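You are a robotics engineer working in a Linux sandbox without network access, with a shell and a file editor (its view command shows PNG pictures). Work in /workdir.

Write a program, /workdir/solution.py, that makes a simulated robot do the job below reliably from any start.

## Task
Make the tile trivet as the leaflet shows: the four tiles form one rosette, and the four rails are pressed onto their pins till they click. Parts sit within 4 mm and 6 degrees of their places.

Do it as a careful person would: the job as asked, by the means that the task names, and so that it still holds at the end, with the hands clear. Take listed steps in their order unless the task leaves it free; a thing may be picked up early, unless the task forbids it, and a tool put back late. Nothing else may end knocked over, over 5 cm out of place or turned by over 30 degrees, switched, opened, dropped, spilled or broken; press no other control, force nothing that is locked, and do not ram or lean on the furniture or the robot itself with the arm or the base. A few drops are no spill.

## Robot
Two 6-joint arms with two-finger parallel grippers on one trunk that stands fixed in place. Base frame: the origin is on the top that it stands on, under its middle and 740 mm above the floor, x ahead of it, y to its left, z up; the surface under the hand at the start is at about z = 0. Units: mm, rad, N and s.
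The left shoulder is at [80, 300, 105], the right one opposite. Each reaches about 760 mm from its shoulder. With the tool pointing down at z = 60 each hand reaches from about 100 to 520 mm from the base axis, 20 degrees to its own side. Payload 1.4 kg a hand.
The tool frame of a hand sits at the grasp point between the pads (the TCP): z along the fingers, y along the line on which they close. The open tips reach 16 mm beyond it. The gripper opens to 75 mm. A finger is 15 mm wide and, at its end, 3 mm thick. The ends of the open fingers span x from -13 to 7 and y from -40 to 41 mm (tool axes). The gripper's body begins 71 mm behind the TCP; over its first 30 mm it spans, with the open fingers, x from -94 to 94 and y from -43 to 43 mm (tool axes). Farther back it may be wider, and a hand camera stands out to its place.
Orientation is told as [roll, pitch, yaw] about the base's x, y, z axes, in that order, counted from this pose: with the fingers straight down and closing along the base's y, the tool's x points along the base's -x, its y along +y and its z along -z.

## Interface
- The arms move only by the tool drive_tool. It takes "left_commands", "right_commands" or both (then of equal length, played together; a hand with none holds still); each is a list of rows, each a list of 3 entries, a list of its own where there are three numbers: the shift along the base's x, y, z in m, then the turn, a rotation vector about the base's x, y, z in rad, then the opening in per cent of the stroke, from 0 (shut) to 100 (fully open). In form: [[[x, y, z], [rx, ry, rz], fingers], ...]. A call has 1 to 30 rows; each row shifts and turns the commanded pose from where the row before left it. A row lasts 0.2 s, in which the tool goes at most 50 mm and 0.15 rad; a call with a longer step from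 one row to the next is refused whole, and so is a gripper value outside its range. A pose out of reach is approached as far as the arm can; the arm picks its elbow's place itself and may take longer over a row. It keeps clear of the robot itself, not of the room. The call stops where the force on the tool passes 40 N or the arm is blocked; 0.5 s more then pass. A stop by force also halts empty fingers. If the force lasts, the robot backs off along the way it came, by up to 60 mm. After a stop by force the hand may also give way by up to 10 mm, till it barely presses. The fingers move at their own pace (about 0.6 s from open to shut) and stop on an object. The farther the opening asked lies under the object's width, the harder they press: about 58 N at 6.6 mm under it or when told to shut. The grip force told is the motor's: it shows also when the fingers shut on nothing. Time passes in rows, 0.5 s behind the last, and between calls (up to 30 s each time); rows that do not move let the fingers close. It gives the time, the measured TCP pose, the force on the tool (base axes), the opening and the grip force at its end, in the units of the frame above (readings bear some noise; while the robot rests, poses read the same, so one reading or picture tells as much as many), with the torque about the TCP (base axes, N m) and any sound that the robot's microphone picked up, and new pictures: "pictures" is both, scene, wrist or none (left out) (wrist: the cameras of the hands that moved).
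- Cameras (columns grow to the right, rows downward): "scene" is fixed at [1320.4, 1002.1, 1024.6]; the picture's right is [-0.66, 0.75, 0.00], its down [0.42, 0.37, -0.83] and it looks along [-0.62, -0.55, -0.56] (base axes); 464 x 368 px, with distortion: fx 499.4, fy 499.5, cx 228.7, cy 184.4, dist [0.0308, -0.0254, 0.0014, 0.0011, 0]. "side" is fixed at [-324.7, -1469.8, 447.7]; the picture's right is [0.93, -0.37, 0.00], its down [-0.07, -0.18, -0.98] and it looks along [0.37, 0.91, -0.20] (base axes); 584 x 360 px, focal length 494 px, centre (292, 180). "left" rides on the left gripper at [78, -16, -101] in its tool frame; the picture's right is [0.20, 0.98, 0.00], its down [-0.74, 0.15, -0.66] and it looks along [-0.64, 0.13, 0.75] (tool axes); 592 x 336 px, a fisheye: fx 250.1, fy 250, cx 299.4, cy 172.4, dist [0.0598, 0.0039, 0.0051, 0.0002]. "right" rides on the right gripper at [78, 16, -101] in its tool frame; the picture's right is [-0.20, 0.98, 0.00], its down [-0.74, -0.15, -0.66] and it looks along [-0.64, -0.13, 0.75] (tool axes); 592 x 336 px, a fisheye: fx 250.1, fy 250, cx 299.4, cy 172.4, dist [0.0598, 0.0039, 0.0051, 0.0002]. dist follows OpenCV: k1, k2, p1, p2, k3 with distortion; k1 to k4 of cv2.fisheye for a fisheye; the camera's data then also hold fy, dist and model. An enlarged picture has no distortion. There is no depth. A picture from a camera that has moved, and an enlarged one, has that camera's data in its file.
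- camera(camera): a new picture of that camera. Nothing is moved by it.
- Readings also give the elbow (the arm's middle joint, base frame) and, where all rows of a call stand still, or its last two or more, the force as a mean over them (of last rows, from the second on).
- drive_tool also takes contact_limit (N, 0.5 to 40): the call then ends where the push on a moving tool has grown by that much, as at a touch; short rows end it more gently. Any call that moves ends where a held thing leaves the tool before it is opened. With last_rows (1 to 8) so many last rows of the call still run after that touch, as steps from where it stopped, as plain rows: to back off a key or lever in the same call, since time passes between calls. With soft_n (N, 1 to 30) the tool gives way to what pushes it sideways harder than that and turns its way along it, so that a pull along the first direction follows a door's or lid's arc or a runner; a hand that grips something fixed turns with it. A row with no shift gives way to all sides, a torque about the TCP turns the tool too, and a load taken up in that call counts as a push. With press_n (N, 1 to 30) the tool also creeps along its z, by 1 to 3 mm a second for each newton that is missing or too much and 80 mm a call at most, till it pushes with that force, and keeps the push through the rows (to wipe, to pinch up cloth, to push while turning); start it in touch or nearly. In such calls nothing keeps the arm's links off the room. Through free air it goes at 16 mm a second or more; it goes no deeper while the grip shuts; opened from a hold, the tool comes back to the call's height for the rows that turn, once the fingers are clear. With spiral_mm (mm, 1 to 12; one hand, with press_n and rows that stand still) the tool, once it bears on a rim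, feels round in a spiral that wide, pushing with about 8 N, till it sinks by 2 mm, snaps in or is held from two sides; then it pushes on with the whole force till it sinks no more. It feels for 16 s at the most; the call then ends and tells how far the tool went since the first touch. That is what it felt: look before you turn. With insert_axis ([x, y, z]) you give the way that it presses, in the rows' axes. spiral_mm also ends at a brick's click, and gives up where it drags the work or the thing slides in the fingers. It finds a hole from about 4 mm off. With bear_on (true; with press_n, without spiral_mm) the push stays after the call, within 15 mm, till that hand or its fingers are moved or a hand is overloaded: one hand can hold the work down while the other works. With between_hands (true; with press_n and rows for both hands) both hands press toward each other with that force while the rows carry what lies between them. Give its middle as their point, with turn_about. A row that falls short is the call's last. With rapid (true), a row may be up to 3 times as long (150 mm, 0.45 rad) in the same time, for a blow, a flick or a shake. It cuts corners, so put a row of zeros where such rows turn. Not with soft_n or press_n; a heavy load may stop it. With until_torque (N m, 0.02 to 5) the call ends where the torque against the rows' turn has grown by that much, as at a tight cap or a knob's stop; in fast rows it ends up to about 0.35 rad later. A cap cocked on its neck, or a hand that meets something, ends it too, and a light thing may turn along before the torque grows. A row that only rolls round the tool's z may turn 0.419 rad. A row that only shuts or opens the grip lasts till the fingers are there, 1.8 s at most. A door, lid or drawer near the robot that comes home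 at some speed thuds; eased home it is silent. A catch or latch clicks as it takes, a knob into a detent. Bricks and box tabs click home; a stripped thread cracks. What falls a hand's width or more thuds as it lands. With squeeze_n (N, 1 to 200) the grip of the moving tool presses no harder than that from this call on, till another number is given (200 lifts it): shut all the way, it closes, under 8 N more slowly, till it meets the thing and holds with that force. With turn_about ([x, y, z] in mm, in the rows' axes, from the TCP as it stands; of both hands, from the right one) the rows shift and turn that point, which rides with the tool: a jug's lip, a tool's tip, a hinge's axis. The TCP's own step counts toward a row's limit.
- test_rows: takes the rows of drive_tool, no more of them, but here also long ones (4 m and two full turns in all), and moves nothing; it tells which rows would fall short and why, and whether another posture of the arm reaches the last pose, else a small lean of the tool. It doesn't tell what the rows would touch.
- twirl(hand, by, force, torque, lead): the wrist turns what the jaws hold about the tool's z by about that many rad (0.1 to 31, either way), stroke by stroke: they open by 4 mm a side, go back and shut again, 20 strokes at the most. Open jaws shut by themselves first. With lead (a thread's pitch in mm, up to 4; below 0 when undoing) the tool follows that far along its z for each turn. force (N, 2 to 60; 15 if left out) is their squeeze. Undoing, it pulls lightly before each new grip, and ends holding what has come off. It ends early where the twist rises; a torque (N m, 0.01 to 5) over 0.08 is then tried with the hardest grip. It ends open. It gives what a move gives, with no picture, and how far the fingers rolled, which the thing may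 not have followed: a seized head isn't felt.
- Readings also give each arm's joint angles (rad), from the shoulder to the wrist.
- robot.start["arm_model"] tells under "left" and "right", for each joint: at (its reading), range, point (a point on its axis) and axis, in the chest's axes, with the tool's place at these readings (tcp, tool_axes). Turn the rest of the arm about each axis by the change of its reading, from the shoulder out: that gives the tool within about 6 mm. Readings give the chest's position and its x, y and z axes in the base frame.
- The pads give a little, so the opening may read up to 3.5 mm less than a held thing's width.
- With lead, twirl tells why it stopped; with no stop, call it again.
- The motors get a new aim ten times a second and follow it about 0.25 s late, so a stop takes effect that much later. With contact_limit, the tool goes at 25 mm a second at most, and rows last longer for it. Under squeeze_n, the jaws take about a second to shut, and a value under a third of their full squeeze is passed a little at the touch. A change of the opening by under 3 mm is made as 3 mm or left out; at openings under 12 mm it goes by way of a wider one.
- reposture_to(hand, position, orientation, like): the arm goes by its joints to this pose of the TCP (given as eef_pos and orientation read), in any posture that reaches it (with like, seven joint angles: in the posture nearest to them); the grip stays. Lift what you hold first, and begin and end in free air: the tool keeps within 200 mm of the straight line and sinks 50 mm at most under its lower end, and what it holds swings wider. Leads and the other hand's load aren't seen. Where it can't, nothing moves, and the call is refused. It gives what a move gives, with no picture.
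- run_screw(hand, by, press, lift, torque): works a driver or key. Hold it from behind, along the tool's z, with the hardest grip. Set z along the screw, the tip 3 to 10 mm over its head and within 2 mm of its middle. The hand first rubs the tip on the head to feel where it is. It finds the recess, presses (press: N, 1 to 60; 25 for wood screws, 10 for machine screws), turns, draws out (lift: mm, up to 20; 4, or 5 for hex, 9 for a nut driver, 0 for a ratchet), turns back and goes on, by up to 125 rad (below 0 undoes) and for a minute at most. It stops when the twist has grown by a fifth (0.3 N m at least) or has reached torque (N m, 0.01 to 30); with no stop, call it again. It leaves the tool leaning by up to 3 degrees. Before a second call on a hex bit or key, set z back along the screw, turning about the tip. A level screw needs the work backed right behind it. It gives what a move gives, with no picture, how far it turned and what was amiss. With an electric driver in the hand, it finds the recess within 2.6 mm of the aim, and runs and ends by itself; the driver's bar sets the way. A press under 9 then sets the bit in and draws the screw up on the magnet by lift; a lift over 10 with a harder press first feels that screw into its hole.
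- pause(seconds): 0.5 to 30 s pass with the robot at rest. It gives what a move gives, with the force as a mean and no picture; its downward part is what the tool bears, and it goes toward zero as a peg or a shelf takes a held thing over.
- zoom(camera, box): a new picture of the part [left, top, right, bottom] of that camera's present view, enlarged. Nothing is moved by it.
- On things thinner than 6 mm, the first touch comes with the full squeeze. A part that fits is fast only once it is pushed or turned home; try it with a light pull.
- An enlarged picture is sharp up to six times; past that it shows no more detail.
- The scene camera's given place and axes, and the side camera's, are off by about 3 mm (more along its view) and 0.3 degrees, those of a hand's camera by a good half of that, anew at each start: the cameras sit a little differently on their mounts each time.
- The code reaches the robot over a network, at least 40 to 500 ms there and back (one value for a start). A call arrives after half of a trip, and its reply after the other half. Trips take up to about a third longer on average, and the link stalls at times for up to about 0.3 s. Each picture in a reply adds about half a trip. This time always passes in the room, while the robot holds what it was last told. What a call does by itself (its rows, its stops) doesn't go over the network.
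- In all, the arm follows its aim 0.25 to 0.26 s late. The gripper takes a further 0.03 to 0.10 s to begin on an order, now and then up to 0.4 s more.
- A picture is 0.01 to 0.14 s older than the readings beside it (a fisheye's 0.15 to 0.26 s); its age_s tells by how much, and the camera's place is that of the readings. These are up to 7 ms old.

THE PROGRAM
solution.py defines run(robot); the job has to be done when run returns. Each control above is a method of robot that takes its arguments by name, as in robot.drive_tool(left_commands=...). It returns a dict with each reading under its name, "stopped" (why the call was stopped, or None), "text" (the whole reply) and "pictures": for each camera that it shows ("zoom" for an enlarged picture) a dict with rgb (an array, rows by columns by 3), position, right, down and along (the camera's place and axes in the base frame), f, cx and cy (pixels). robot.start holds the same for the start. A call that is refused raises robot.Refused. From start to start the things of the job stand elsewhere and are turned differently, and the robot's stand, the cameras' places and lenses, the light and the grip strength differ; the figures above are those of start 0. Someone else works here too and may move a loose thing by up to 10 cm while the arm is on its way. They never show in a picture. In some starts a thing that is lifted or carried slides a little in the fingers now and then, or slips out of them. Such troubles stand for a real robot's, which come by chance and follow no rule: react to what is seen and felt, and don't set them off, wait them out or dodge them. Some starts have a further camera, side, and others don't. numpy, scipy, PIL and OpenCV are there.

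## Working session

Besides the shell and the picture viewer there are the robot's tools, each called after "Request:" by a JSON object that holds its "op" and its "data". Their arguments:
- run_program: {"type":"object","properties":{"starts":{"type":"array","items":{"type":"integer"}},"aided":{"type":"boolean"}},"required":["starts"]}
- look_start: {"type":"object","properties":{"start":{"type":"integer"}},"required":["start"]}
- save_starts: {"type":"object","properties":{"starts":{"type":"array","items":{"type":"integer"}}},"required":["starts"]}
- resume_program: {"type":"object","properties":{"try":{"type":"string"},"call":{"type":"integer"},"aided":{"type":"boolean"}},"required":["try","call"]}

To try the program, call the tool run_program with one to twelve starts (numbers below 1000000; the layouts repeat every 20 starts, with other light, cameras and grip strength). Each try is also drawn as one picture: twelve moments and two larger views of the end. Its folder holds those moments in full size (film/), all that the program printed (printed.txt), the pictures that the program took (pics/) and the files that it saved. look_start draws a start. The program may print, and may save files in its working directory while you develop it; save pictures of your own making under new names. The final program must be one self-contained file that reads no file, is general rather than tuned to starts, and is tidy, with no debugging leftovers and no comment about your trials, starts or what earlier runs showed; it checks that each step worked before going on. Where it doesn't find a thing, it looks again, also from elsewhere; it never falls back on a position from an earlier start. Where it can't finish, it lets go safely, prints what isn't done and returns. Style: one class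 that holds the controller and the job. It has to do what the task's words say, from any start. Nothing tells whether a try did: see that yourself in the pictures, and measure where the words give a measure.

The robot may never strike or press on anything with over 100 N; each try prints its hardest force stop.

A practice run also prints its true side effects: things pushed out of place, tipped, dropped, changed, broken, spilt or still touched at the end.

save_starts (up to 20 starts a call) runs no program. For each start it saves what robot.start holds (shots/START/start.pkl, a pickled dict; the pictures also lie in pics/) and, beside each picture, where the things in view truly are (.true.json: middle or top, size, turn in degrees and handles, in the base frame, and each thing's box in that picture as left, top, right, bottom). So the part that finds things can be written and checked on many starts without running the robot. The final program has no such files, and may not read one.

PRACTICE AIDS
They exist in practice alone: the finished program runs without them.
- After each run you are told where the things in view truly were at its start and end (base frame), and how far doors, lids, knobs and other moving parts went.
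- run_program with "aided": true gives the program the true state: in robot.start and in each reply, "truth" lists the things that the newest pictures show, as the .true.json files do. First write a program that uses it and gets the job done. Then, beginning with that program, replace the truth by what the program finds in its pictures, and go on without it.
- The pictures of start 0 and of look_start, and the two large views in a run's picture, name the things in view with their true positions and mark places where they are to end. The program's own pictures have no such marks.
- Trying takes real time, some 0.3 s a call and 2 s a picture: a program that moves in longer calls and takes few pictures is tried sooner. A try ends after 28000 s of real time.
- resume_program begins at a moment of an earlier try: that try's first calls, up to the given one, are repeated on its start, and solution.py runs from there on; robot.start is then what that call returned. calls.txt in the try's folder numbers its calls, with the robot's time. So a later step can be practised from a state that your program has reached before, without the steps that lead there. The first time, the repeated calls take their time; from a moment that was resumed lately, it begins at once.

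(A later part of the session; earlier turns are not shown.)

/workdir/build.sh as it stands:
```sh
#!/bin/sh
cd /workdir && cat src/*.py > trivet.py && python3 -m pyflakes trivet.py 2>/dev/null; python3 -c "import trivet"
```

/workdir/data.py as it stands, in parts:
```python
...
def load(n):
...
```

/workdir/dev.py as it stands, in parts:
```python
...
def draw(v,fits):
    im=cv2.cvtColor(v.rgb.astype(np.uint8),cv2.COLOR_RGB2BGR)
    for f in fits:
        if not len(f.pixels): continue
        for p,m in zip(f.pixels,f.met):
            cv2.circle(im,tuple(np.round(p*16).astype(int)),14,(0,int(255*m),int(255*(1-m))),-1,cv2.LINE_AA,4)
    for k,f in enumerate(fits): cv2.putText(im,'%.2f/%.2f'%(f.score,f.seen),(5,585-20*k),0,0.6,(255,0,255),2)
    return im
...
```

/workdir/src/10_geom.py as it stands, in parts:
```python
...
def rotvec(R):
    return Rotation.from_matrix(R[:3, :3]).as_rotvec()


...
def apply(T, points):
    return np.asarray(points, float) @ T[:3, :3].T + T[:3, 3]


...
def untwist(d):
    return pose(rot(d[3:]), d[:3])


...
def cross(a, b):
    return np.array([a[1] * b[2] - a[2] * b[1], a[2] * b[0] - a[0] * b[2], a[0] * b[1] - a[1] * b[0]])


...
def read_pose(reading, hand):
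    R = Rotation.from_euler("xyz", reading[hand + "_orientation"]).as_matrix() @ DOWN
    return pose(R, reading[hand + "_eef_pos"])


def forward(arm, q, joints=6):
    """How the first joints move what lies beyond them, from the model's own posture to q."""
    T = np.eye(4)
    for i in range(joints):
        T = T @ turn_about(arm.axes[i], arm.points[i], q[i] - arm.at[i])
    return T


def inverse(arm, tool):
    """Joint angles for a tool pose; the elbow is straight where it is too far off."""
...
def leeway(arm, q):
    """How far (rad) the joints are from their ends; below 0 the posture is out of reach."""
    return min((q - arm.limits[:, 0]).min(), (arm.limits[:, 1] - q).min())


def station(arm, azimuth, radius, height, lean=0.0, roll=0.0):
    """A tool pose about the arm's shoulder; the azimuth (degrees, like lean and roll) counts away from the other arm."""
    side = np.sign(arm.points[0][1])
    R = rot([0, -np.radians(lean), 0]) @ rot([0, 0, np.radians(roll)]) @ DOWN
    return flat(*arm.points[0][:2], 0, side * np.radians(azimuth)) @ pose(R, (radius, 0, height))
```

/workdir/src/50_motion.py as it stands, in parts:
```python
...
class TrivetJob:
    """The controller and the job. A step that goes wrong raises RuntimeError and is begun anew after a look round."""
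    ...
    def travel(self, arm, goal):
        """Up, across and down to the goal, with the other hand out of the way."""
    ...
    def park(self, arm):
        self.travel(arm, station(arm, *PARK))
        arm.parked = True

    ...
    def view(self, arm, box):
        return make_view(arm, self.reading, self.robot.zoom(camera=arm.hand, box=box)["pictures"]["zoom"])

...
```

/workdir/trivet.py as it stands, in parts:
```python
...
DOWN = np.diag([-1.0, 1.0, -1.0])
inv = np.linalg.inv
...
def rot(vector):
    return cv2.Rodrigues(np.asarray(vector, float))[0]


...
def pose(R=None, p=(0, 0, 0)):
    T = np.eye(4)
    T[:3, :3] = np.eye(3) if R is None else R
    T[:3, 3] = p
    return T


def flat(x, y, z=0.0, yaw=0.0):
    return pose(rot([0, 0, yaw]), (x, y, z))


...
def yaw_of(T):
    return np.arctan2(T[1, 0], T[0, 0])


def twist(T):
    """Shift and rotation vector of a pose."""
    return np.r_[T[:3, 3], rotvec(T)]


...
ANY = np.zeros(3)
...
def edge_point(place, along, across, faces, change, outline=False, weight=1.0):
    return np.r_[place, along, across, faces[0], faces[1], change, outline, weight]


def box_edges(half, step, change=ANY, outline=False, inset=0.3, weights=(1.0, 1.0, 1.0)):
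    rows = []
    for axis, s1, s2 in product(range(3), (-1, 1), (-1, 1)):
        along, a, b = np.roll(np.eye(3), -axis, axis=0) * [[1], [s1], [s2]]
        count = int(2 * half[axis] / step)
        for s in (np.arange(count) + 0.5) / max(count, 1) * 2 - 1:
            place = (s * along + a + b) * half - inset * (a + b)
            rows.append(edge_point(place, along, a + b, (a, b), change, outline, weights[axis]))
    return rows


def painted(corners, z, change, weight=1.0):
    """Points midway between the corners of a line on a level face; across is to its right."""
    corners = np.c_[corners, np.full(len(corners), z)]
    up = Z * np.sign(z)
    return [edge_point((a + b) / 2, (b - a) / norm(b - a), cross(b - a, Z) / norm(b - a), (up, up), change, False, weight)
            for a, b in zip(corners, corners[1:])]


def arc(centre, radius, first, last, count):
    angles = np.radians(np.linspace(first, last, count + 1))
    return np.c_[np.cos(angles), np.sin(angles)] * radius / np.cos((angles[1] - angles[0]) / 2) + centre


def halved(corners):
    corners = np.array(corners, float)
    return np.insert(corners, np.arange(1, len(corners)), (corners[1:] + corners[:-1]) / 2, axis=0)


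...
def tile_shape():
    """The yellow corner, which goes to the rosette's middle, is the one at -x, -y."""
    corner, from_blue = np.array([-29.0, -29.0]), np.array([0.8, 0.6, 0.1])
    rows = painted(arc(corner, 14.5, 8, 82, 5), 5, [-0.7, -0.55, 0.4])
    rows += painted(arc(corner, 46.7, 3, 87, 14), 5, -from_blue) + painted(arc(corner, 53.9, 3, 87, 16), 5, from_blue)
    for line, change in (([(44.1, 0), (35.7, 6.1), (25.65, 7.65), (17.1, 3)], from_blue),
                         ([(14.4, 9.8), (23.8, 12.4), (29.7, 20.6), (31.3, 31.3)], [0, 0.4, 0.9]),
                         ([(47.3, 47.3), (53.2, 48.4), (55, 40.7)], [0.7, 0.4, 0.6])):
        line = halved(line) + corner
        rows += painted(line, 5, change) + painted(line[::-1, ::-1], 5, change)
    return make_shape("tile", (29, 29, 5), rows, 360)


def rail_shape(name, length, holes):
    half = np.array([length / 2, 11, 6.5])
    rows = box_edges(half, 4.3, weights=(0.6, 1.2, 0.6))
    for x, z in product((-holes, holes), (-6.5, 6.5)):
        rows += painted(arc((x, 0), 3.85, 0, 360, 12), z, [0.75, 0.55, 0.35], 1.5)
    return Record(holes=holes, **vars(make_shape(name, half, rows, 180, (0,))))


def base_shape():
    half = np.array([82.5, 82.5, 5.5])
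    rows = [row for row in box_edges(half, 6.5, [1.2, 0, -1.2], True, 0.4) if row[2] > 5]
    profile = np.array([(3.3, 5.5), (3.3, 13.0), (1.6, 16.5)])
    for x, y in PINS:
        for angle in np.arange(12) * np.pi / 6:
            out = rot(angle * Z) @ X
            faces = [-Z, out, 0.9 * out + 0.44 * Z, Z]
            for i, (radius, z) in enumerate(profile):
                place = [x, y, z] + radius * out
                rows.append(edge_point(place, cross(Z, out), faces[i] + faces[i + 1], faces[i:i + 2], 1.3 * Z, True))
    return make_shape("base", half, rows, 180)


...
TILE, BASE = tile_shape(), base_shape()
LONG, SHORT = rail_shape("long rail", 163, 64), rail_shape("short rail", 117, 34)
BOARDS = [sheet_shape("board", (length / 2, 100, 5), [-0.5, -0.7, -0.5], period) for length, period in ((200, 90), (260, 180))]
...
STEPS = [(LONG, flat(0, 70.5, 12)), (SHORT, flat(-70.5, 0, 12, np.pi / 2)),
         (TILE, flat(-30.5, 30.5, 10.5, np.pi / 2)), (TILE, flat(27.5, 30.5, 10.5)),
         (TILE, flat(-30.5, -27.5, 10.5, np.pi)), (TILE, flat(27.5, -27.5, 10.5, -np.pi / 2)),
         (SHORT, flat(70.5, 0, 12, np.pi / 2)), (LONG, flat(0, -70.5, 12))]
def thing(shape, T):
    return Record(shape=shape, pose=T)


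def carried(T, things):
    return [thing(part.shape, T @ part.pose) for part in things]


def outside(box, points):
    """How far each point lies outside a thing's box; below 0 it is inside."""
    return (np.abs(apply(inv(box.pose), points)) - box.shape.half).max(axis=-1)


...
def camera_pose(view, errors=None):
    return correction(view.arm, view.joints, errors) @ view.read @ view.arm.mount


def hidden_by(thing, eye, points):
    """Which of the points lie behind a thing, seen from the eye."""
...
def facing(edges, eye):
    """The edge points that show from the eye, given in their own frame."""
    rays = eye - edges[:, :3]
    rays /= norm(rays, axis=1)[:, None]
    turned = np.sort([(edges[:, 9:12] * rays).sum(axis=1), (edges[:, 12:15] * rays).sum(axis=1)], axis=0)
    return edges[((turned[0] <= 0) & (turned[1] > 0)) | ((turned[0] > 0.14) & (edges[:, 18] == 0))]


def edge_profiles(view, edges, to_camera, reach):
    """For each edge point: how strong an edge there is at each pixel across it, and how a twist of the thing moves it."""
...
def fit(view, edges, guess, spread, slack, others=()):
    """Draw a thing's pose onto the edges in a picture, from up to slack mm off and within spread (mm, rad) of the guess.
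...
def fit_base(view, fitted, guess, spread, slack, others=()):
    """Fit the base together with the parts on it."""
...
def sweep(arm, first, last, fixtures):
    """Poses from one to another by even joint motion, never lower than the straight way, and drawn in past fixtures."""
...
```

View /workdir/v/m1.jpg

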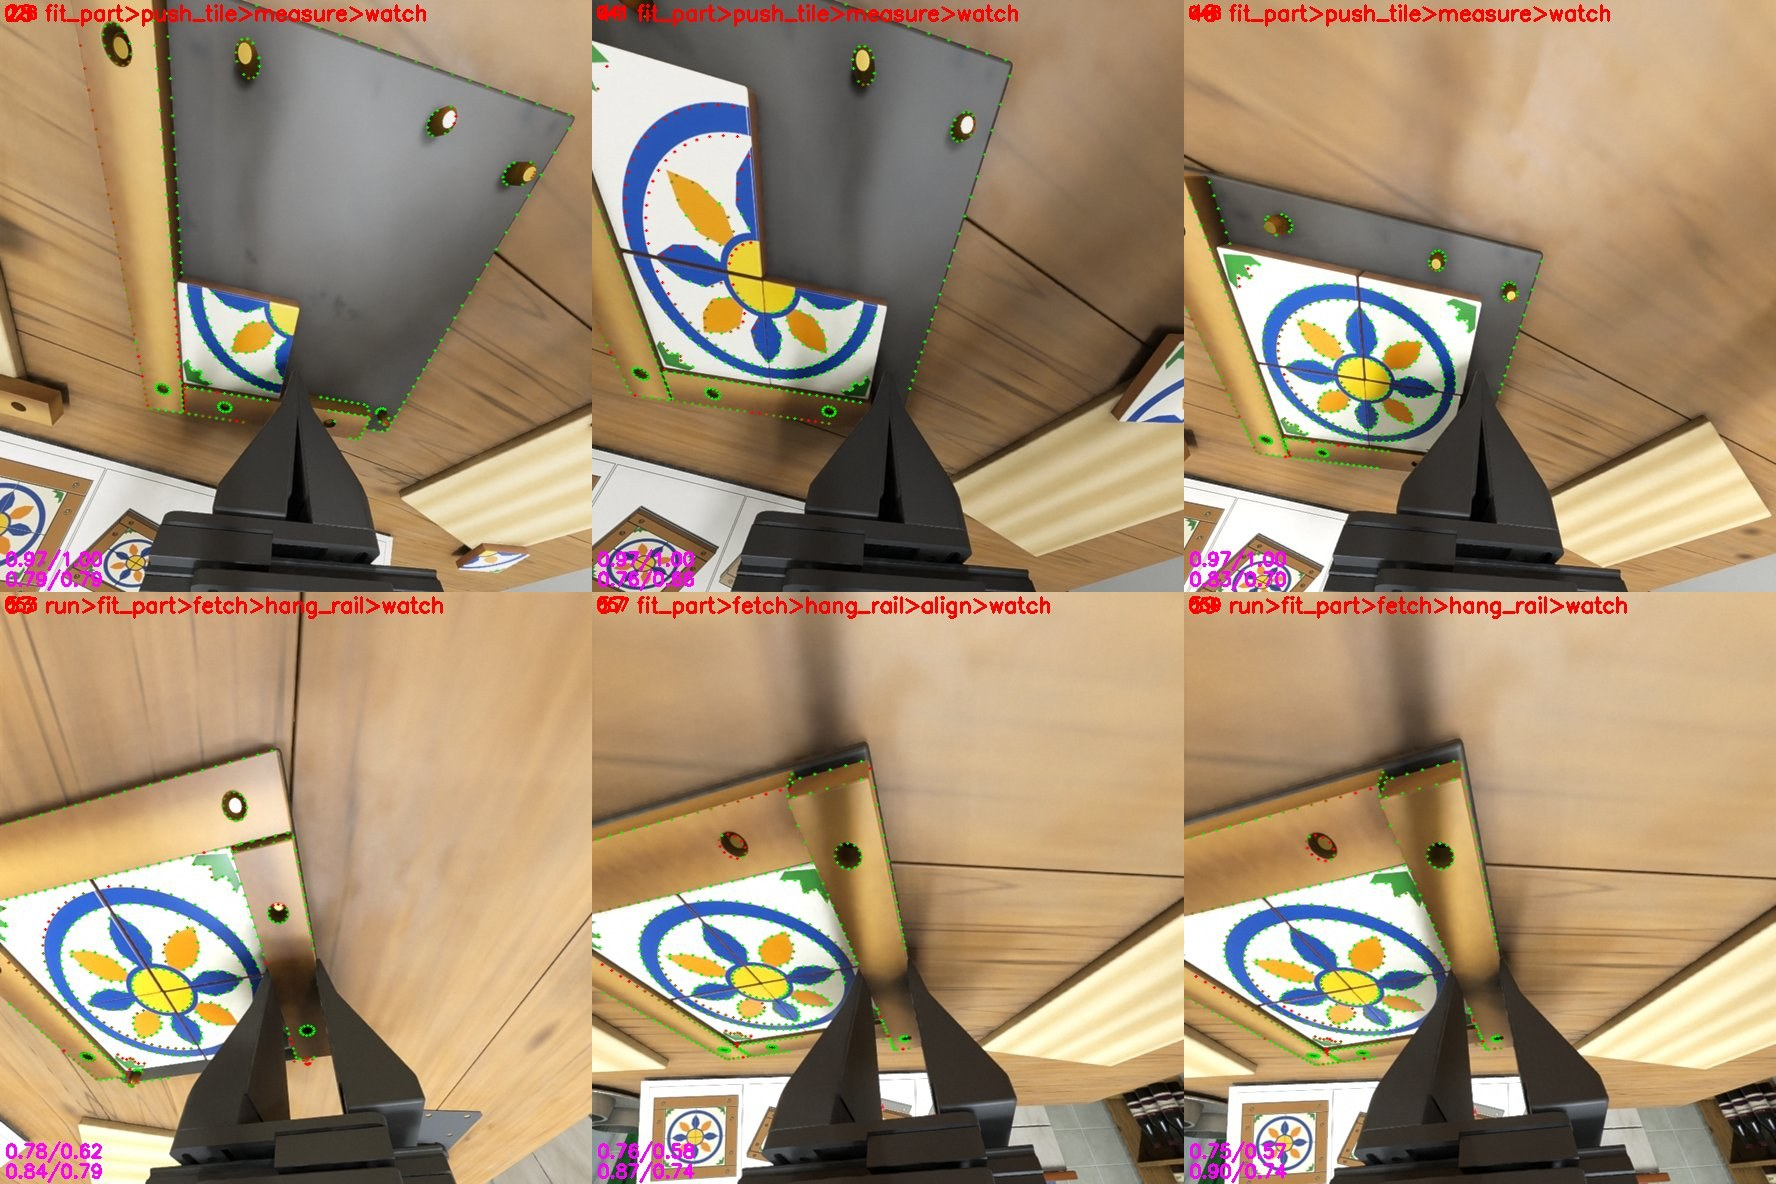

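```bash
cd /workdir && cat > ov.py <<'EOF'
"""load o/*.pkl views"""
import pickle,glob,sys
import numpy as np, cv2
import trivet
from trivet import *
np.set_printoptions(precision=2,suppress=True,linewidth=190)
def SH(n): return {'base':trivet.BASE,'tile':trivet.TILE,'long rail':trivet.LONG,'short rail':trivet.SHORT}[n]
def loadv(path):
    d=pickle.load(open(path,'rb')); v=d['view']
    v.rgb=cv2.imdecode(v.rgb,1).astype(np.float32); h,w=v.rgb.shape[:2]
    v.free=np.unpackbits(v.free)[:h*w].reshape(h,w).astype(np.float32)
    un=lambda L:[thing(SH(a),p) for a,p in L]
    if v.arm.held: v.arm.held=un([v.arm.held])[0]
    return Record(view=v,tag=d['tag'],base=d['base'],fitted=un(d['fitted']),loose=un(d['loose']),truth=d['truth'],call=d['call'],path=path)
def tw(T): d=twist(T); return np.r_[d[:3],np.degrees(d[3:])]
def draw(v,fits):
    im=cv2.cvtColor(v.rgb.astype(np.uint8),cv2.COLOR_RGB2BGR)
    for f in fits:
        if not hasattr(f,'pixels') or not len(f.pixels): continue
        for p,m in zip(f.pixels,f.met):
            cv2.circle(im,tuple(np.round(p*16).astype(int)),14,(0,int(255*m),int(255*(1-m))),-1,cv2.LINE_AA,4)
    for k,f in enumerate(fits): cv2.putText(im,'%.2f/%.2f'%(f.score,f.seen),(5,585-20*k),0,0.6,(255,0,255),2)
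    return im
EOF
cat > t14.py <<'EOF'
from ov import *
files=sorted(glob.glob('runs/017_start*/o/*.pkl'))
data=[]
for f in files:
    d=loadv(f)
    if 'watch' not in d.tag: continue
    v=d.view; cam=camera_pose(v)
    held=[]
    if v.arm.held:
        tool=cam@inv(v.arm.mount); H=tool@v.arm.held.pose
        r=fit(v,v.arm.held.shape.edges,H,(4,4,3,.03,.08,.03),6)
        held=[thing(v.arm.held.shape,r.pose)]
    r=fit_base(v,d.fitted,d.base,(6,6,4,.02,.02,.04),8,held)
    if r.score<0.55: continue
    B=r.pose; parts=[thing(p.shape,p.pose.copy()) for p in d.fitted]
    if 'measure' in d.tag:
        P=STEPS[len(d.fitted)][1]
        rr=max((fit(v,TILE.edges,B@pose(p=s)@P,(5,5,3,.03,.05,.08),7,carried(B,d.fitted)) for s in ((0,0,0),(0,-8,0),(3,-8,0))),key=lambda f:f.score)
        if rr.score>.8: parts.append(thing(TILE,inv(B)@rr.pose))
    for p,(s,P) in zip(parts,STEPS):
        p.pose=flat(*p.pose[:2,3],P[2,3],yaw_of(p.pose))
    data.append(Record(view=v,B=B,parts=[(p.shape.name,p.pose) for p in parts],held=[(h.shape.name,h.pose) for h in held],path=f))
    v.rgb=v.rgb.astype(np.uint8); v.free=v.free.astype(np.uint8); v.arm.held=None
print(len(data))
pickle.dump(data,open('bundle.pkl','wb'))
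EOF
time python3 t14.py
```

```text
84
real	0m3.386s
user	0m2.804s
sys	0m0.529s
```

```bash
cd /workdir && cat > t15.py <<'EOF'
from ov import *
data=pickle.load(open('bundle.pkl','rb'))
P0=dict(ts=1.0,r0=14.5,r1=46.7,r2=53.9,ry=10.7,rz=6.2,rzb=6.2,lx=81.2,sx=58.2,hr=3.85,hz=6.5,hl=64.,hs=34.,ph=82.1,pz=5.1,pr=3.3,pz1=13.,ptr=1.6,pz2=16.5,pa=70.5,pb=70.5,pl=64.,ps=34.)
def shapes(p):
    corner, from_blue = np.array([-29.0, -29.0]), np.array([0.8, 0.6, 0.1])
    rows = painted(arc(corner, p['r0'], 8, 82, 5), 5, [-0.7, -0.55, 0.4])
    rows += painted(arc(corner, p['r1'], 3, 87, 14), 5, -from_blue) + painted(arc(corner, p['r2'], 3, 87, 16), 5, from_blue)
    for line, change in (([(44.1, 0), (35.7, 6.1), (25.65, 7.65), (17.1, 3)], from_blue),
                         ([(14.4, 9.8), (23.8, 12.4), (29.7, 20.6), (31.3, 31.3)], [0, 0.4, 0.9]),
                         ([(47.3, 47.3), (53.2, 48.4), (55, 40.7)], [0.7, 0.4, 0.6])):
        line = halved(line) + corner
        rows += painted(line, 5, change) + painted(line[::-1, ::-1], 5, change)
    t=np.array(rows); t[:,:2]*=p['ts']; out={'tile':t}
    for name,L,lx,h in (('long rail',163,p['lx'],p['hl']),('short rail',117,p['sx'],p['hs'])):
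        half=np.array([L/2,11,6.5]); e=np.array(box_edges(half,4.3,weights=(.6,1.2,.6)))
        for ax,val in ((0,lx),(1,p['ry'])):
            m=np.abs(e[:,3+ax])<.1; e[m,ax]=np.sign(e[m,ax])*val
        m=np.abs(e[:,5])<.1; e[m,2]=np.where(e[m,2]>0,p['rz'],-p['rzb'])
        rows=list(e)
        for x,z in product((-h,h),(-p['hz'],p['hz'])): rows+=painted(arc((x,0),p['hr'],0,360,12),z,[.75,.55,.35],1.5)
        out[name]=np.array(rows)
    e=np.array([row for row in box_edges(np.array([82.5,82.5,5.5]), 6.5, [1.2, 0, -1.2], True, 0.4) if row[2] > 5])
    for ax in (0,1):
        m=np.abs(e[:,3+ax])<.1; e[m,ax]=np.sign(e[m,ax])*p['ph']
    e[:,2]=p['pz']; rows=list(e)
    profile = np.array([(p['pr'], 5.5), (p['pr'], p['pz1']), (p['ptr'], p['pz2'])])
    for x, y in [(sx * x, sy * y) for (x, y), sx, sy in product(((p['pl'], p['pa']), (p['pb'], p['ps'])), (-1, 1), (-1, 1))]:
        for angle in np.arange(12) * np.pi / 6:
            o = rot(angle * Z) @ X
            faces = [-Z, o, 0.9 * o + 0.44 * Z, Z]
            for i, (radius, z) in enumerate(profile):
                rows.append(edge_point([x, y, z] + radius * o, cross(Z, o), faces[i] + faces[i + 1], faces[i:i + 2], 1.3 * Z, True))
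    out['base']=np.array(rows)
    return out
FREE=sys.argv[1].split(',') if len(sys.argv)>1 else ['ts']
p=dict(P0)
def observe(d,S,dS,reach):
    v=d.view; cam=camera_pose(v); eye=cam[:3,3]
    items=[('base',d.B,0)]+[(n,d.B@T,1) for n,T in d.parts]+[(n,T,2) for n,T in d.held]
    boxes=[thing(SH(n),T) for n,T,k in items]
    n=6+3*len(d.parts)+6*len(d.held); rowsJ=[];rowsG=[];res=[];ids=[]; col=6
    for i,(name,T,kind) in enumerate(items):
        E=np.c_[S[name],np.arange(len(S[name]))]; E=facing(E,apply(inv(T),eye))
        for j,b in enumerate(boxes):
            if j!=i and j>0 and len(E):
                W=apply(T,E[:,:3]); bb=thing(Record(half=b.shape.half+.5),b.pose)
                E=E[~hidden_by(bb,eye,W)&(outside(b,W)>(1.5 if name!='tile' else -1))]
        w=(3 if kind==1 else 6 if kind==2 else 0)
        if len(E)>3:
            st,free,J,px=edge_profiles(v,E[:,:20],inv(cam)@T,reach)
            k=np.clip(st.argmax(1),1,2*reach-1); r=np.arange(len(E)); a,b,c=st[r,k-1],st[r,k],st[r,k+1]
            ok=free&(b>.08)&(b>a)&(b>c); off=k-reach+.5*(a-c)/(a-2*b+c-1e-9)
            E,J,off=E[ok],J[ok],off[ok]; idx=E[:,20].astype(int)
            Jf=np.zeros((len(E),n))
            if kind<2:
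                rel=inv(d.B)@T; sl=J[:,:3]@rel[:3,:3].T; Jf[:,:6]=np.c_[sl,np.cross(apply(rel,E[:,:3]),sl)]
            if kind==1: Jf[:,col:col+3]=J[:,[0,1,5]]
            if kind==2: Jf[:,col:col+6]=J
            rowsJ.append(Jf); rowsG.append(np.array([(dS[q][name][idx,:3]*J[:,:3]).sum(1) for q in FREE]).T); res.append(off)
            ids+=[(name,q,np.linalg.norm(j[:2] if name=='tile' else j[:3])) for q,j in zip(idx,J)]
        col+=w
    return np.vstack(rowsJ),np.vstack(rowsG),np.concatenate(res),ids
for d in data: d.view.rgb=d.view.rgb; 
for it in range(7):
    S=shapes(p); dS={q:{k:(e-S[k])/1e-3 for k,e in shapes({**p,q:p[q]+1e-3}).items()} for q in FREE}
    obs=[]
    for d in data:
        u=d.view.rgb,d.view.free; d.view.rgb=u[0].astype(np.float32); d.view.free=u[1].astype(np.float32)
        obs.append(observe(d,S,dS,5 if it<3 else 3)); d.view.rgb,d.view.free=u
    g=np.zeros(len(FREE)); xs=[np.zeros(o[0].shape[1]) for o in obs]
    for inner in range(5):
        A=np.eye(len(FREE))*1e-3; b=np.zeros(len(FREE)); keep=[]
        for (J,G,r,_),x in zip(obs,xs):
            e=r-J@x-G@g; w=1/(1+(e/(1.5 if it<2 else .6))**2)
            pr=np.ones(J.shape[1])*1.0; pr[:6]=[.01,.01,.01,1,1,1]
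            N=inv(J.T@(J*w[:,None])+np.diag(pr)); JG=J.T@(G*w[:,None]); Jr=J.T@(w*r)
            A+=G.T@(G*w[:,None])-JG.T@N@JG; b+=G.T@(w*r)-JG.T@N@Jr; keep.append((N,JG,Jr))
        g=np.linalg.solve(A,b); xs=[N@(Jr-JG@g) for N,JG,Jr in keep]
    for q,dq in zip(FREE,g): p[q]+=dq
    for d,x in zip(data,xs):
        d.B=d.B@untwist(x[:6]); c=6
        for i,(n,T) in enumerate(d.parts): d.parts[i]=(n,T@flat(x[c],x[c+1],0,x[c+2])); c+=3
        for i,(n,T) in enumerate(d.held): d.held[i]=(n,T@untwist(x[c:c+6])); c+=6
    E=np.concatenate([r-J@x-G@g for (J,G,r,_),x in zip(obs,xs)])
print('n',len(E),'median |e| %.3f'%np.median(np.abs(E)),'mean %.3f'%np.abs(E).mean())
print({q:(round(p[q],3),round(s,3)) for q,s in zip(FREE,np.sqrt(np.diag(inv(A)))*.6)})
for k in range(8):
    L=[(*d.parts[k][1][:2,3],np.degrees(yaw_of(d.parts[k][1]))%180 if k<2 or k>5 else np.degrees(yaw_of(d.parts[k][1]@inv(STEPS[k][1])))) for d in data if len(d.parts)>k+(0 if k<2 or k>4 else 1) and '21' in d.path[:17]]
    if L: print(k,np.median(L,0),np.std(L,0))
ids=sum((o[3] for o in obs),[])
for name in ('tile',):
    print(name,np.array([np.median([e/i[2] for e,i in zip(E,ids) if i[0]==name and i[1]==q] or [9]) for q in range(len(S[name]))]))
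pickle.dump((data,p),open('bundle2.pkl','wb'))
EOF
python3 t15.py ts; python3 t15.py ts,r0,r1,r2,ry,rz,rzb,lx,sx,hr,hz,hl,hs,ph,pz,pr,pz1,ptr,pz2,pb,pl,ps
```

```text
n 27587 median |e| 0.171 mean 0.284
{'ts': (np.float64(0.979), np.float64(0.0))}
0 [  0.28  69.82 179.56] [ 0.81  0.4  83.93]
1 [-69.67  -0.02  89.49] [0.7  0.37 1.17]
2 [-29.48  29.85  -0.36] [0.56 0.36 0.31]
3 [28.98 29.91 -0.18] [0.67 0.39 0.18]
4 [-30.16 -27.33  -0.25] [0.44 0.47 0.28]
5 [ 27.97 -28.02  -0.23] [0.5  2.32 0.19]
6 [68.96  0.39 90.4 ] [0.18 0.03 0.04]
tile [ 0.   -0.03 -0.03 -0.02  0.01  0.18  0.16  0.13  0.13  0.13  0.11  0.11  0.11  0.12  0.13  0.15  0.15  0.16  0.18 -0.06 -0.09 -0.11 -0.11 -0.13 -0.13 -0.14 -0.14 -0.15 -0.15 -0.14 -0.11
 -0.1  -0.1  -0.07 -0.07 -0.06 -0.07 -0.04 -0.03 -0.03 -0.1  -0.06 -0.01  0.   -0.01 -0.04 -0.01 -0.09 -0.11 -0.12 -0.1  -0.05 -0.01 -0.04 -0.08 -0.11 -0.13 -0.07 -0.05 -0.08 -0.17 -0.08
 -0.02 -0.06 -0.1  -0.12 -0.04]
n 27635 median |e| 0.095 mean 0.179
{'ts': (np.float64(0.988), np.float64(0.0)), 'r0': (np.float64(14.539), np.float64(0.014)), 'r1': (np.float64(46.811), np.float64(0.009)), 'r2': (np.float64(53.716), np.float64(0.01)), 'ry': (np.float64(10.935), np.float64(0.007)), 'rz': (np.float64(6.372), np.float64(0.056)), 'rzb': (np.float64(6.518), np.float64(0.069)), 'lx': (np.float64(81.218), np.float64(0.044)), 'sx': (np.float64(58.1), np.float64(0.034)), 'hr': (np.float64(4.038), np.float64(0.006)), 'hz': (np.float64(6.384), np.float64(0.056)), 'hl': (np.float64(63.95), np.float64(0.04)), 'hs': (np.float64(33.922), np.float64(0.022)), 'ph': (np.float64(82.342), np.float64(0.022)), 'pz': (np.float64(4.64), np.float64(0.042)), 'pr': (np.float64(3.396), np.float64(0.009)), 'pz1': (np.float64(13.707), np.float64(0.073)), 'ptr': (np.float64(0.963),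 np.float64(0.085)), 'pz2': (np.float64(16.621), np.float64(0.105)), 'pb': (np.float64(70.498), np.float64(0.021)), 'pl': (np.float64(63.991), np.float64(0.023)), 'ps': (np.float64(33.964), np.float64(0.015))}
0 [  0.15  70.43 179.81] [ 0.42  0.21 81.87]
1 [-70.45   0.07  89.88] [0.68 0.26 1.03]
2 [-30.14  30.25  -0.13] [0.36 0.17 0.24]
3 [28.9  30.27 -0.08] [0.44 0.11 0.13]
4 [-30.37 -27.38  -0.14] [0.31 0.19 0.15]
5 [ 28.24 -28.2   -0.21] [0.38 2.27 0.11]
6 [69.61  0.06 90.28] [0.23 0.06 0.01]
tile [ 0.01 -0.02 -0.02 -0.01  0.02  0.03  0.02  0.01  0.01  0.   -0.   -0.01 -0.    0.01  0.    0.01  0.02  0.03  0.03  0.03  0.01  0.   -0.01 -0.01 -0.02 -0.03 -0.03 -0.04 -0.03 -0.03 -0.01
 -0.    0.    0.01  0.02 -0.05 -0.05 -0.01 -0.01 -0.   -0.07 -0.03  0.01  0.02  0.02 -0.03  0.01 -0.12 -0.13 -0.14 -0.12 -0.06 -0.02 -0.05 -0.09 -0.12 -0.14 -0.09 -0.08 -0.04 -0.13 -0.02
  0.03  0.01 -0.06 -0.09 -0.02]
```

```bash
cd /workdir
python3 - <<'EOF'
import re
p='/workdir/src/20_shapes.py'; s=open(p).read()
s=s.replace('''def box_edges(half, step, change=ANY, outline=False, inset=0.3, weights=(1.0, 1.0, 1.0)):
    rows = []''','''def box_edges(half, step, change=ANY, outline=False, inset=0.3, weights=(1.0, 1.0, 1.0)):
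    """Points along a box's edges; rounded edges show a little inside of it."""
    rows = []''')
s=s.replace("place = (s * along + a + b) * half - inset * (a + b)","place = (s * along + a + b) * half - (a + b) * inset")
s=s.replace('''    rows += painted(arc(corner, 46.7, 3, 87, 14), 5, -from_blue) + painted(arc(corner, 53.9, 3, 87, 16), 5, from_blue)''','''    rows += painted(arc(corner, 46.2, 3, 87, 14), 5, -from_blue) + painted(arc(corner, 53.05, 3, 87, 16), 5, from_blue)''')
s=s.replace("np.array([-29.0, -29.0])","np.array([-28.65, -28.65])").replace("arc(corner, 14.5, 8","arc(corner, 14.35, 8")
def sc(L): return str([(round(a*.988,1),round(b*.988,1)) for a,b in L])
for L in ([(44.1, 0), (35.7, 6.1), (25.65, 7.65), (17.1, 3)],[(14.4, 9.8), (23.8, 12.4), (29.7, 20.6), (31.3, 31.3)],[(47.3, 47.3), (53.2, 48.4), (55, 40.7)]):
    assert str(L) in s; s=s.replace(str(L),sc(L))
s=s.replace("rows = box_edges(half, 4.3, weights=(0.6, 1.2, 0.6))","rows = box_edges(half, 4.3, inset=(0.33, 0.06, 0.1), weights=(0.6, 1.2, 0.6))")
s=s.replace("product((-holes, holes), (-6.5, 6.5))","product((-holes, holes), (-6.4, 6.4))").replace("arc((x, 0), 3.85,","arc((x, 0), 4.04,")
s=s.replace("True, 0.4) if row[2] > 5]","True, (0.16, 0.16, 0.86)) if row[2] > 4.6]")
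s=s.replace("[(3.3, 5.5), (3.3, 13.0), (1.6, 16.5)]","[(3.4, 5.5), (3.4, 13.7), (1.2, 16.5)]")
open(p,'w').write(s)
EOF
./build.sh; python3 -c "
from trivet import *
e=BASE.edges; print(len(e), np.unique(e[:,2].round(2),return_counts=True), (e[:,5]!=0).sum())
"
grep -n "!!" runs/017_start26/log.txt | cut -c1-330; grep -n "PLAN\|Looking" runs/017_start26/log.txt | cut -c1-150
```

```text
388 (array([ 4.64,  5.5 , 13.7 , 16.5 ]), array([100,  96,  96,  96])) 0
8:   !! call 58 drive_tool stopped: None | sound: snap | 
17:   !! call 88 drive_tool stopped: None | sound: snap | 
25:   !! call 133 drive_tool stopped: None | sound: None | ["left hand out of reach, approached as far as the arm can: row 20 (row 20: the arm would meet the robot's body; short by 4.0 mm and 0.017 rad)"]
26:   !! call 135 drive_tool stopped: None | sound: None | ["left hand out of reach, approached as far as the arm can: row 1 (row 1: the arm would meet the robot's body; short by 5.0 mm and 0.0 rad)"]
27:   !! call 136 drive_tool stopped: None | sound: None | ["left hand out of reach, approached as far as the arm can: row 1 (row 1: the arm would meet the robot's body; short by 6.0 mm and 0.0 rad)"]
81:   !! call 364 drive_tool stopped: None | sound: snap | 
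91:   !! call 399 drive_tool stopped: None | sound: snap | 
2: 34/ 14 PLAN step 0 long rail [ 208.97 -285.88   16.14] right cost 0.4 lean 0 
9: 60/ 18 PLAN step 1 short rail [ 297.98 -230.15   16.85] right cost 0.0 lean 0 
18: 91/ 24 PLAN step 2 tile [207.59 285.2    9.74] left cost 0.5 lean 0 
20:Looking again: the tile isn't where it was
22:124/ 37 PLAN step 2 tile [159.36 258.71   6.76] left cost 13.4 lean 24 via [149.9  80.    5. ]
28:138/ 38 PLAN step 2 tile [149.9  80.    5. ] left cost 0.0 lean 0 
38:176/ 46 PLAN step 3 tile [465.06 222.85   9.62] left cost 0.5 lean 8 
44:Looking again: the base isn't where it was
46:225/ 62 PLAN step 3 tile [465.33 222.53   9.68] left cost 0.5 lean 8 
56:265/ 70 PLAN step 4 tile [204.68 174.12  11.45] left cost 0.0 lean 0 
66:303/ 78 PLAN step 5 tile [321.05 154.88  14.56] left cost 0.0 lean 0 
74:333/ 84 PLAN step 6 short rail [ 283.37 -420.82   16.25] right cost 0.0 lean 0 
82:367/ 89 PLAN step 7 long rail [ 422.18 -351.29   14.51] right cost 0.0 lean 0 
```

```bash
cd /workdir && cat > solution.py <<'EOF'
import sys; sys.path.insert(0,'/workdir')
from dev import *
def run(robot):
    j=TrivetJob(robot); rng=np.random.default_rng(0); out=[]
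    for arm in j.arms:
        j.travel(arm,station(arm,-30,300,60))
        T0=read_pose(j.reading,arm.hand); n=0
        while n<350:
            x,y=rng.uniform(60,260),rng.uniform(-150,220)*np.sign(arm.points[0][1])
            T=flat(x,y,rng.uniform(15,70),rng.uniform(-np.pi,np.pi))@pose(rot([0,rng.uniform(-.3,.3),0])@DOWN)
            q=inverse(arm,T)
            if leeway(arm,q)<.05: continue
            n+=1
            path=sweep(arm,T0,T,[]); rows=[]; A=T0
            path=path[len(path)%3::3][:-1]+[T]
            for B in path:
                rows.append([list((B[:3,3]-A[:3,3])/1000),list(rotvec(B[:3,:3]@A[:3,:3].T)),100]); A=B
            r=robot.test_rows(**{arm.hand+'_commands':rows})
            out.append((arm.hand,T,q,len(rows),r['text']))
        j.park(arm)
    pickle.dump((j.arms,out),open('probe.pkl','wb'))
EOF
```

```text
(no output)
```

Request:
{"op": "run_program", "data": {"starts": [26]}}

```text
start 26: the program ran to its end; ended at 143 s after 704 calls; force stops 0; side effects: none; picture: runs/018_start26/film.png
truly, at the start (base frame, mm): trivet base middle [269.0, -46.0, 11.0], turned 70.0 degrees; patterned tile middle [207.0, 284.0, 10.0], turned 154.0 degrees; patterned tile middle [204.0, 173.0, 11.0], turned -125.0 degrees; patterned tile middle [464.0, 223.0, 11.0], turned 5.0 degrees; patterned tile middle [321.0, 154.0, 15.0], turned -82.0 degrees; long rail middle [423.0, -351.0, 17.0], turned 88.0 degrees; short rail middle [299.0, -229.0, 17.0], turned -10.0 degrees; long rail middle [209.0, -285.0, 17.0], turned -88.0 degrees; short rail middle [284.0, -421.0, 17.0], turned -155.0 degrees; rail board middle [335.0, -323.0, 5.0], turned -90.0 degrees; tile board middle [335.0, 189.0, 5.0], turned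 -94.0 degrees; jar carrier middle [575.0, -413.0, 16.0], turned -90.0 degrees; trivet leaflet middle [585.0, -89.0, 133.0], turned -88.0 degrees
truly, at the end (base frame, mm): trivet base middle [269.0, -46.0, 11.0], turned 70.0 degrees; patterned tile middle [207.0, 284.0, 10.0], turned 154.0 degrees; patterned tile middle [204.0, 173.0, 11.0], turned -125.0 degrees; patterned tile middle [464.0, 223.0, 11.0], turned 5.0 degrees; patterned tile middle [321.0, 154.0, 15.0], turned -82.0 degrees; long rail middle [423.0, -351.0, 17.0], turned 88.0 degrees; short rail middle [299.0, -229.0, 17.0], turned -10.0 degrees; long rail middle [209.0, -285.0, 17.0], turned -88.0 degrees; short rail middle [284.0, -421.0, 17.0], turned -155.0 degrees; rail board middle [335.0, -323.0, 5.0], turned -90.0 degrees; tile board middle [335.0, 189.0, 5.0], turned -94.0 degrees; jar carrier middle [575.0, -413.0, 16.0], turned -90.0 degrees
```

```bash
cd /workdir && cat > t16.py <<'EOF'
from ov import *
import re,collections
arms,out=pickle.load(open('runs/018_start26/probe.pkl','rb')); A={a.hand:a for a in arms}
rows=[]
for h,T,q,n,t in out:
    bad=re.findall(r'row (\d+)',t)
    last=any(int(b)==n for b in bad)
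    a=A[h]
    col=norm(apply(T,[a.mount[:3,3]*[1.15,1.25,1],(-44,0,-65)])[:,:2]-a.points[0][:2],axis=1)
    if col[0]<84 or col[1]<145: continue
    body=norm(apply(T,BODY)[:,:2],axis=1).min(); cam=norm(apply(T,a.mount[:3,3])[:2])
    wr=apply(forward(a,q,4),a.wrist)
    rows.append((last,bool(bad),body,cam,norm(T[:2,3]),norm(wr[:2]),T[0,3],T[1,3]))
R=np.array(rows,float); print(len(R),R[:,0].sum(),R[:,1].sum())
print(collections.Counter(re.sub(r'[\d.]+','#',t)[:150] for *_,t in out).most_common(4))
B=R[R[:,1]>0]; print(B[np.argsort(-B[:,2])][:25].round())
G=R[R[:,1]==0]; print(G[np.argsort(G[:,2])][:8].round())
EOF
python3 t16.py
```

```text
641 65.0 65.0
[('every row is in reach', 588), ("left hand would fall short: row # (row #: the arm would meet the robot's body; short by # mm and # rad; no clear posture reaches the last pose from he", 58), ("right hand would fall short: row # (row #: the arm would meet the robot's body; short by # mm and # rad; no clear posture reaches the last pose from h", 52), ("left hand would fall short: row #, # (row #: the arm would meet the robot's body; short by # mm and # rad; no clear posture reaches the last pose from", 1)]
[[   1.    1.  133.  316.  259.  189.  144.  215.]
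 [   1.    1.  129.  212.  198.  179.  140.  139.]
 [   1.    1.  118.  170.  168.  176.   63.  156.]
 [   1.    1.  110.  300.  209.  187.  108.  179.]
 [   1.    1.  105.  138.  165.  197.   69. -149.]
 [   1.    1.  102.  181.  153.  165.   69.  137.]
 [   1.    1.   95.  249.  175.  163.   72. -160.]
 [   1.    1.   67.  104.  171.  176.   93. -144.]
 [   1.    1.   64.  133.  172.  211.   86. -148.]
 [   1.    1.   62.  257.  160.  155.   76. -141.]
 [   1.    1.   57.   97.  173.  172.   88.  149.]
 [   1.    1.   56.  125.  157.  179.   76. -137.]
 [   1.    1.   55.  231.  165.  124.   71. -150.]
 [   1.    1.   53.  242.  186.  111.   85.  165.]
 [   1.    1.   47.  117.   98.   99.   70.  -68.]
 [   1.    1.   46.   95.   96.  127.   66.  -69.]
 [   1.    1.   46.  162.  124.   96.  102.  -72.]
 [   1.    1.   45.  108.   95.  104.   91.   27.]
 [   1.    1.   41.  140.  111.   92.   96.  -55.]
 [   1.    1.   41.  127.  100.   95.  100.   10.]
 [   1.    1.   38.  179.  148.   93.  135.  -62.]
 [   1.    1.   38.  147.   92.   92.   90.   17.]
 [   1.    1.   36.   83.   88.  121.   63.   62.]
 [   1.    1.   36.  112.   93.   97.   89.   25.]
 [   1.    1.   35.  119.   87.   88.   79.  -35.]]
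[[  0.   0.   1.  41.  84. 101.  66.  51.]
 [  0.   0.   5.  24. 100. 142.  84. -54.]
 [  0.   0.   6.  40. 101. 124.  66. -76.]
 [  0.   0.   7.  39. 113. 141. 109.  33.]
 [  0.   0.   9.  57.  76. 129.  75. -10.]
 [  0.   0.   9.  38. 102. 139.  86. -54.]
 [  0.   0.  10. 197. 148.  68. 146. -22.]
 [  0.   0.  10.  65. 129. 148. 129.   9.]]
```

```bash
cd /workdir && cat >> t16.py <<'EOF'
print('---')
rows=[]
for h,T,q,n,t in out:
    a=A[h]; s=np.sign(a.points[0][1])
    col=norm(apply(T,[a.mount[:3,3]*[1.15,1.25,1],(-44,0,-65)])[:,:2]-a.points[0][:2],axis=1)
    if col[0]<84 or col[1]<145: continue
    wr=apply(forward(a,q,4),a.wrist); j6=apply(T,(-44,0,-65))
    rows.append(('short' in t,T[0,3],s*T[1,3],T[2,3],*col,wr[0],s*wr[1],wr[2],norm(wr[:2]),norm(wr[:2]-a.points[0][:2]),norm(j6[:2]),*np.degrees(q[[3,4,5]]),np.degrees(leeway(a,q))))
R=np.array(rows,float); B=R[R[:,0]>0]
print(B[np.argsort(-B[:,9])][:22,1:].round().astype(int))
for lo in range(40,200,20):
    m=(R[:,9]>=lo)&(R[:,9]<lo+20); print(lo,m.sum(),R[m,0].sum())
EOF
python3 t16.py | sed -n '/---/,$p'
```

```text
---
[[  86 -148   37  436  471  130 -167  203  211  472  210   77   89   58   11]
 [  69  149   31  178  167  134  144  190  197  173  189   58   84   60   30]
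 [ 144  215   38   96  148  115  150  194  189  159  206   63   97  -44   25]
 [ 108  179   27  112  148   92  163  198  187  141  175   58   84  -58   28]
 [  76 -137   18  433  452  103 -146  187  179  449  187   65   95   66   23]
 [ 140 -139   28  420  460   62 -168  179  179  468  181   76  103  -70   12]
 [  93  144   25  214  161   99  146  196  176  159  193   58  103   90   28]
 [  63  156   42  153  169  112  135  206  176  173  174   61   87   49   27]
 [  88  149   33  222  151   86  149  205  172  154  193   64  105  102   16]
 [  69  137   33  174  153  -17  164  179  165  156  156   57  106  -77   28]
 [  72  160   58  148  148   49  156  228  163  145  158   67   83  -75   21]
 [  76  141   25  124  175   72  138  197  155  163  136   52   79  -59   30]
 [  99  -47   23  314  377  130  -68  191  147  375  150   56   91   44   32]
 [ 114  -18   59  321  336  131  -22  230  133  330  148   59   98   65   29]
 [  78  -37   50  265  389   86 -101  210  132  402  122   73   90    3   15]
 [  66  -69   54  321  411   -3 -127  201  127  432  110   83  101  -41    5]
 [  71  150   47  121  176   18  123  209  124  182  130   62   94  -50   26]
 [  63  -62   50  288  407   28 -117  208  121  419  112   75   94  -27   13]
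 [  90  -62   37  315  385   99  -69  209  120  371  140   53   98   43   35]
 [  70   93   16  188  215   74   94  188  120  206   97   48   74  -74   36]
 [  72   57   16  235  266  104   41  184  112  263  116   49   92   54   39]
 [  85  165   60   90  178   33  106  213  111  196  131   69   97  -33   19]]
40 9 8.0
60 21 13.0
80 24 15.0
100 42 6.0
120 43 6.0
140 63 2.0
160 63 7.0
180 66 3.0
```

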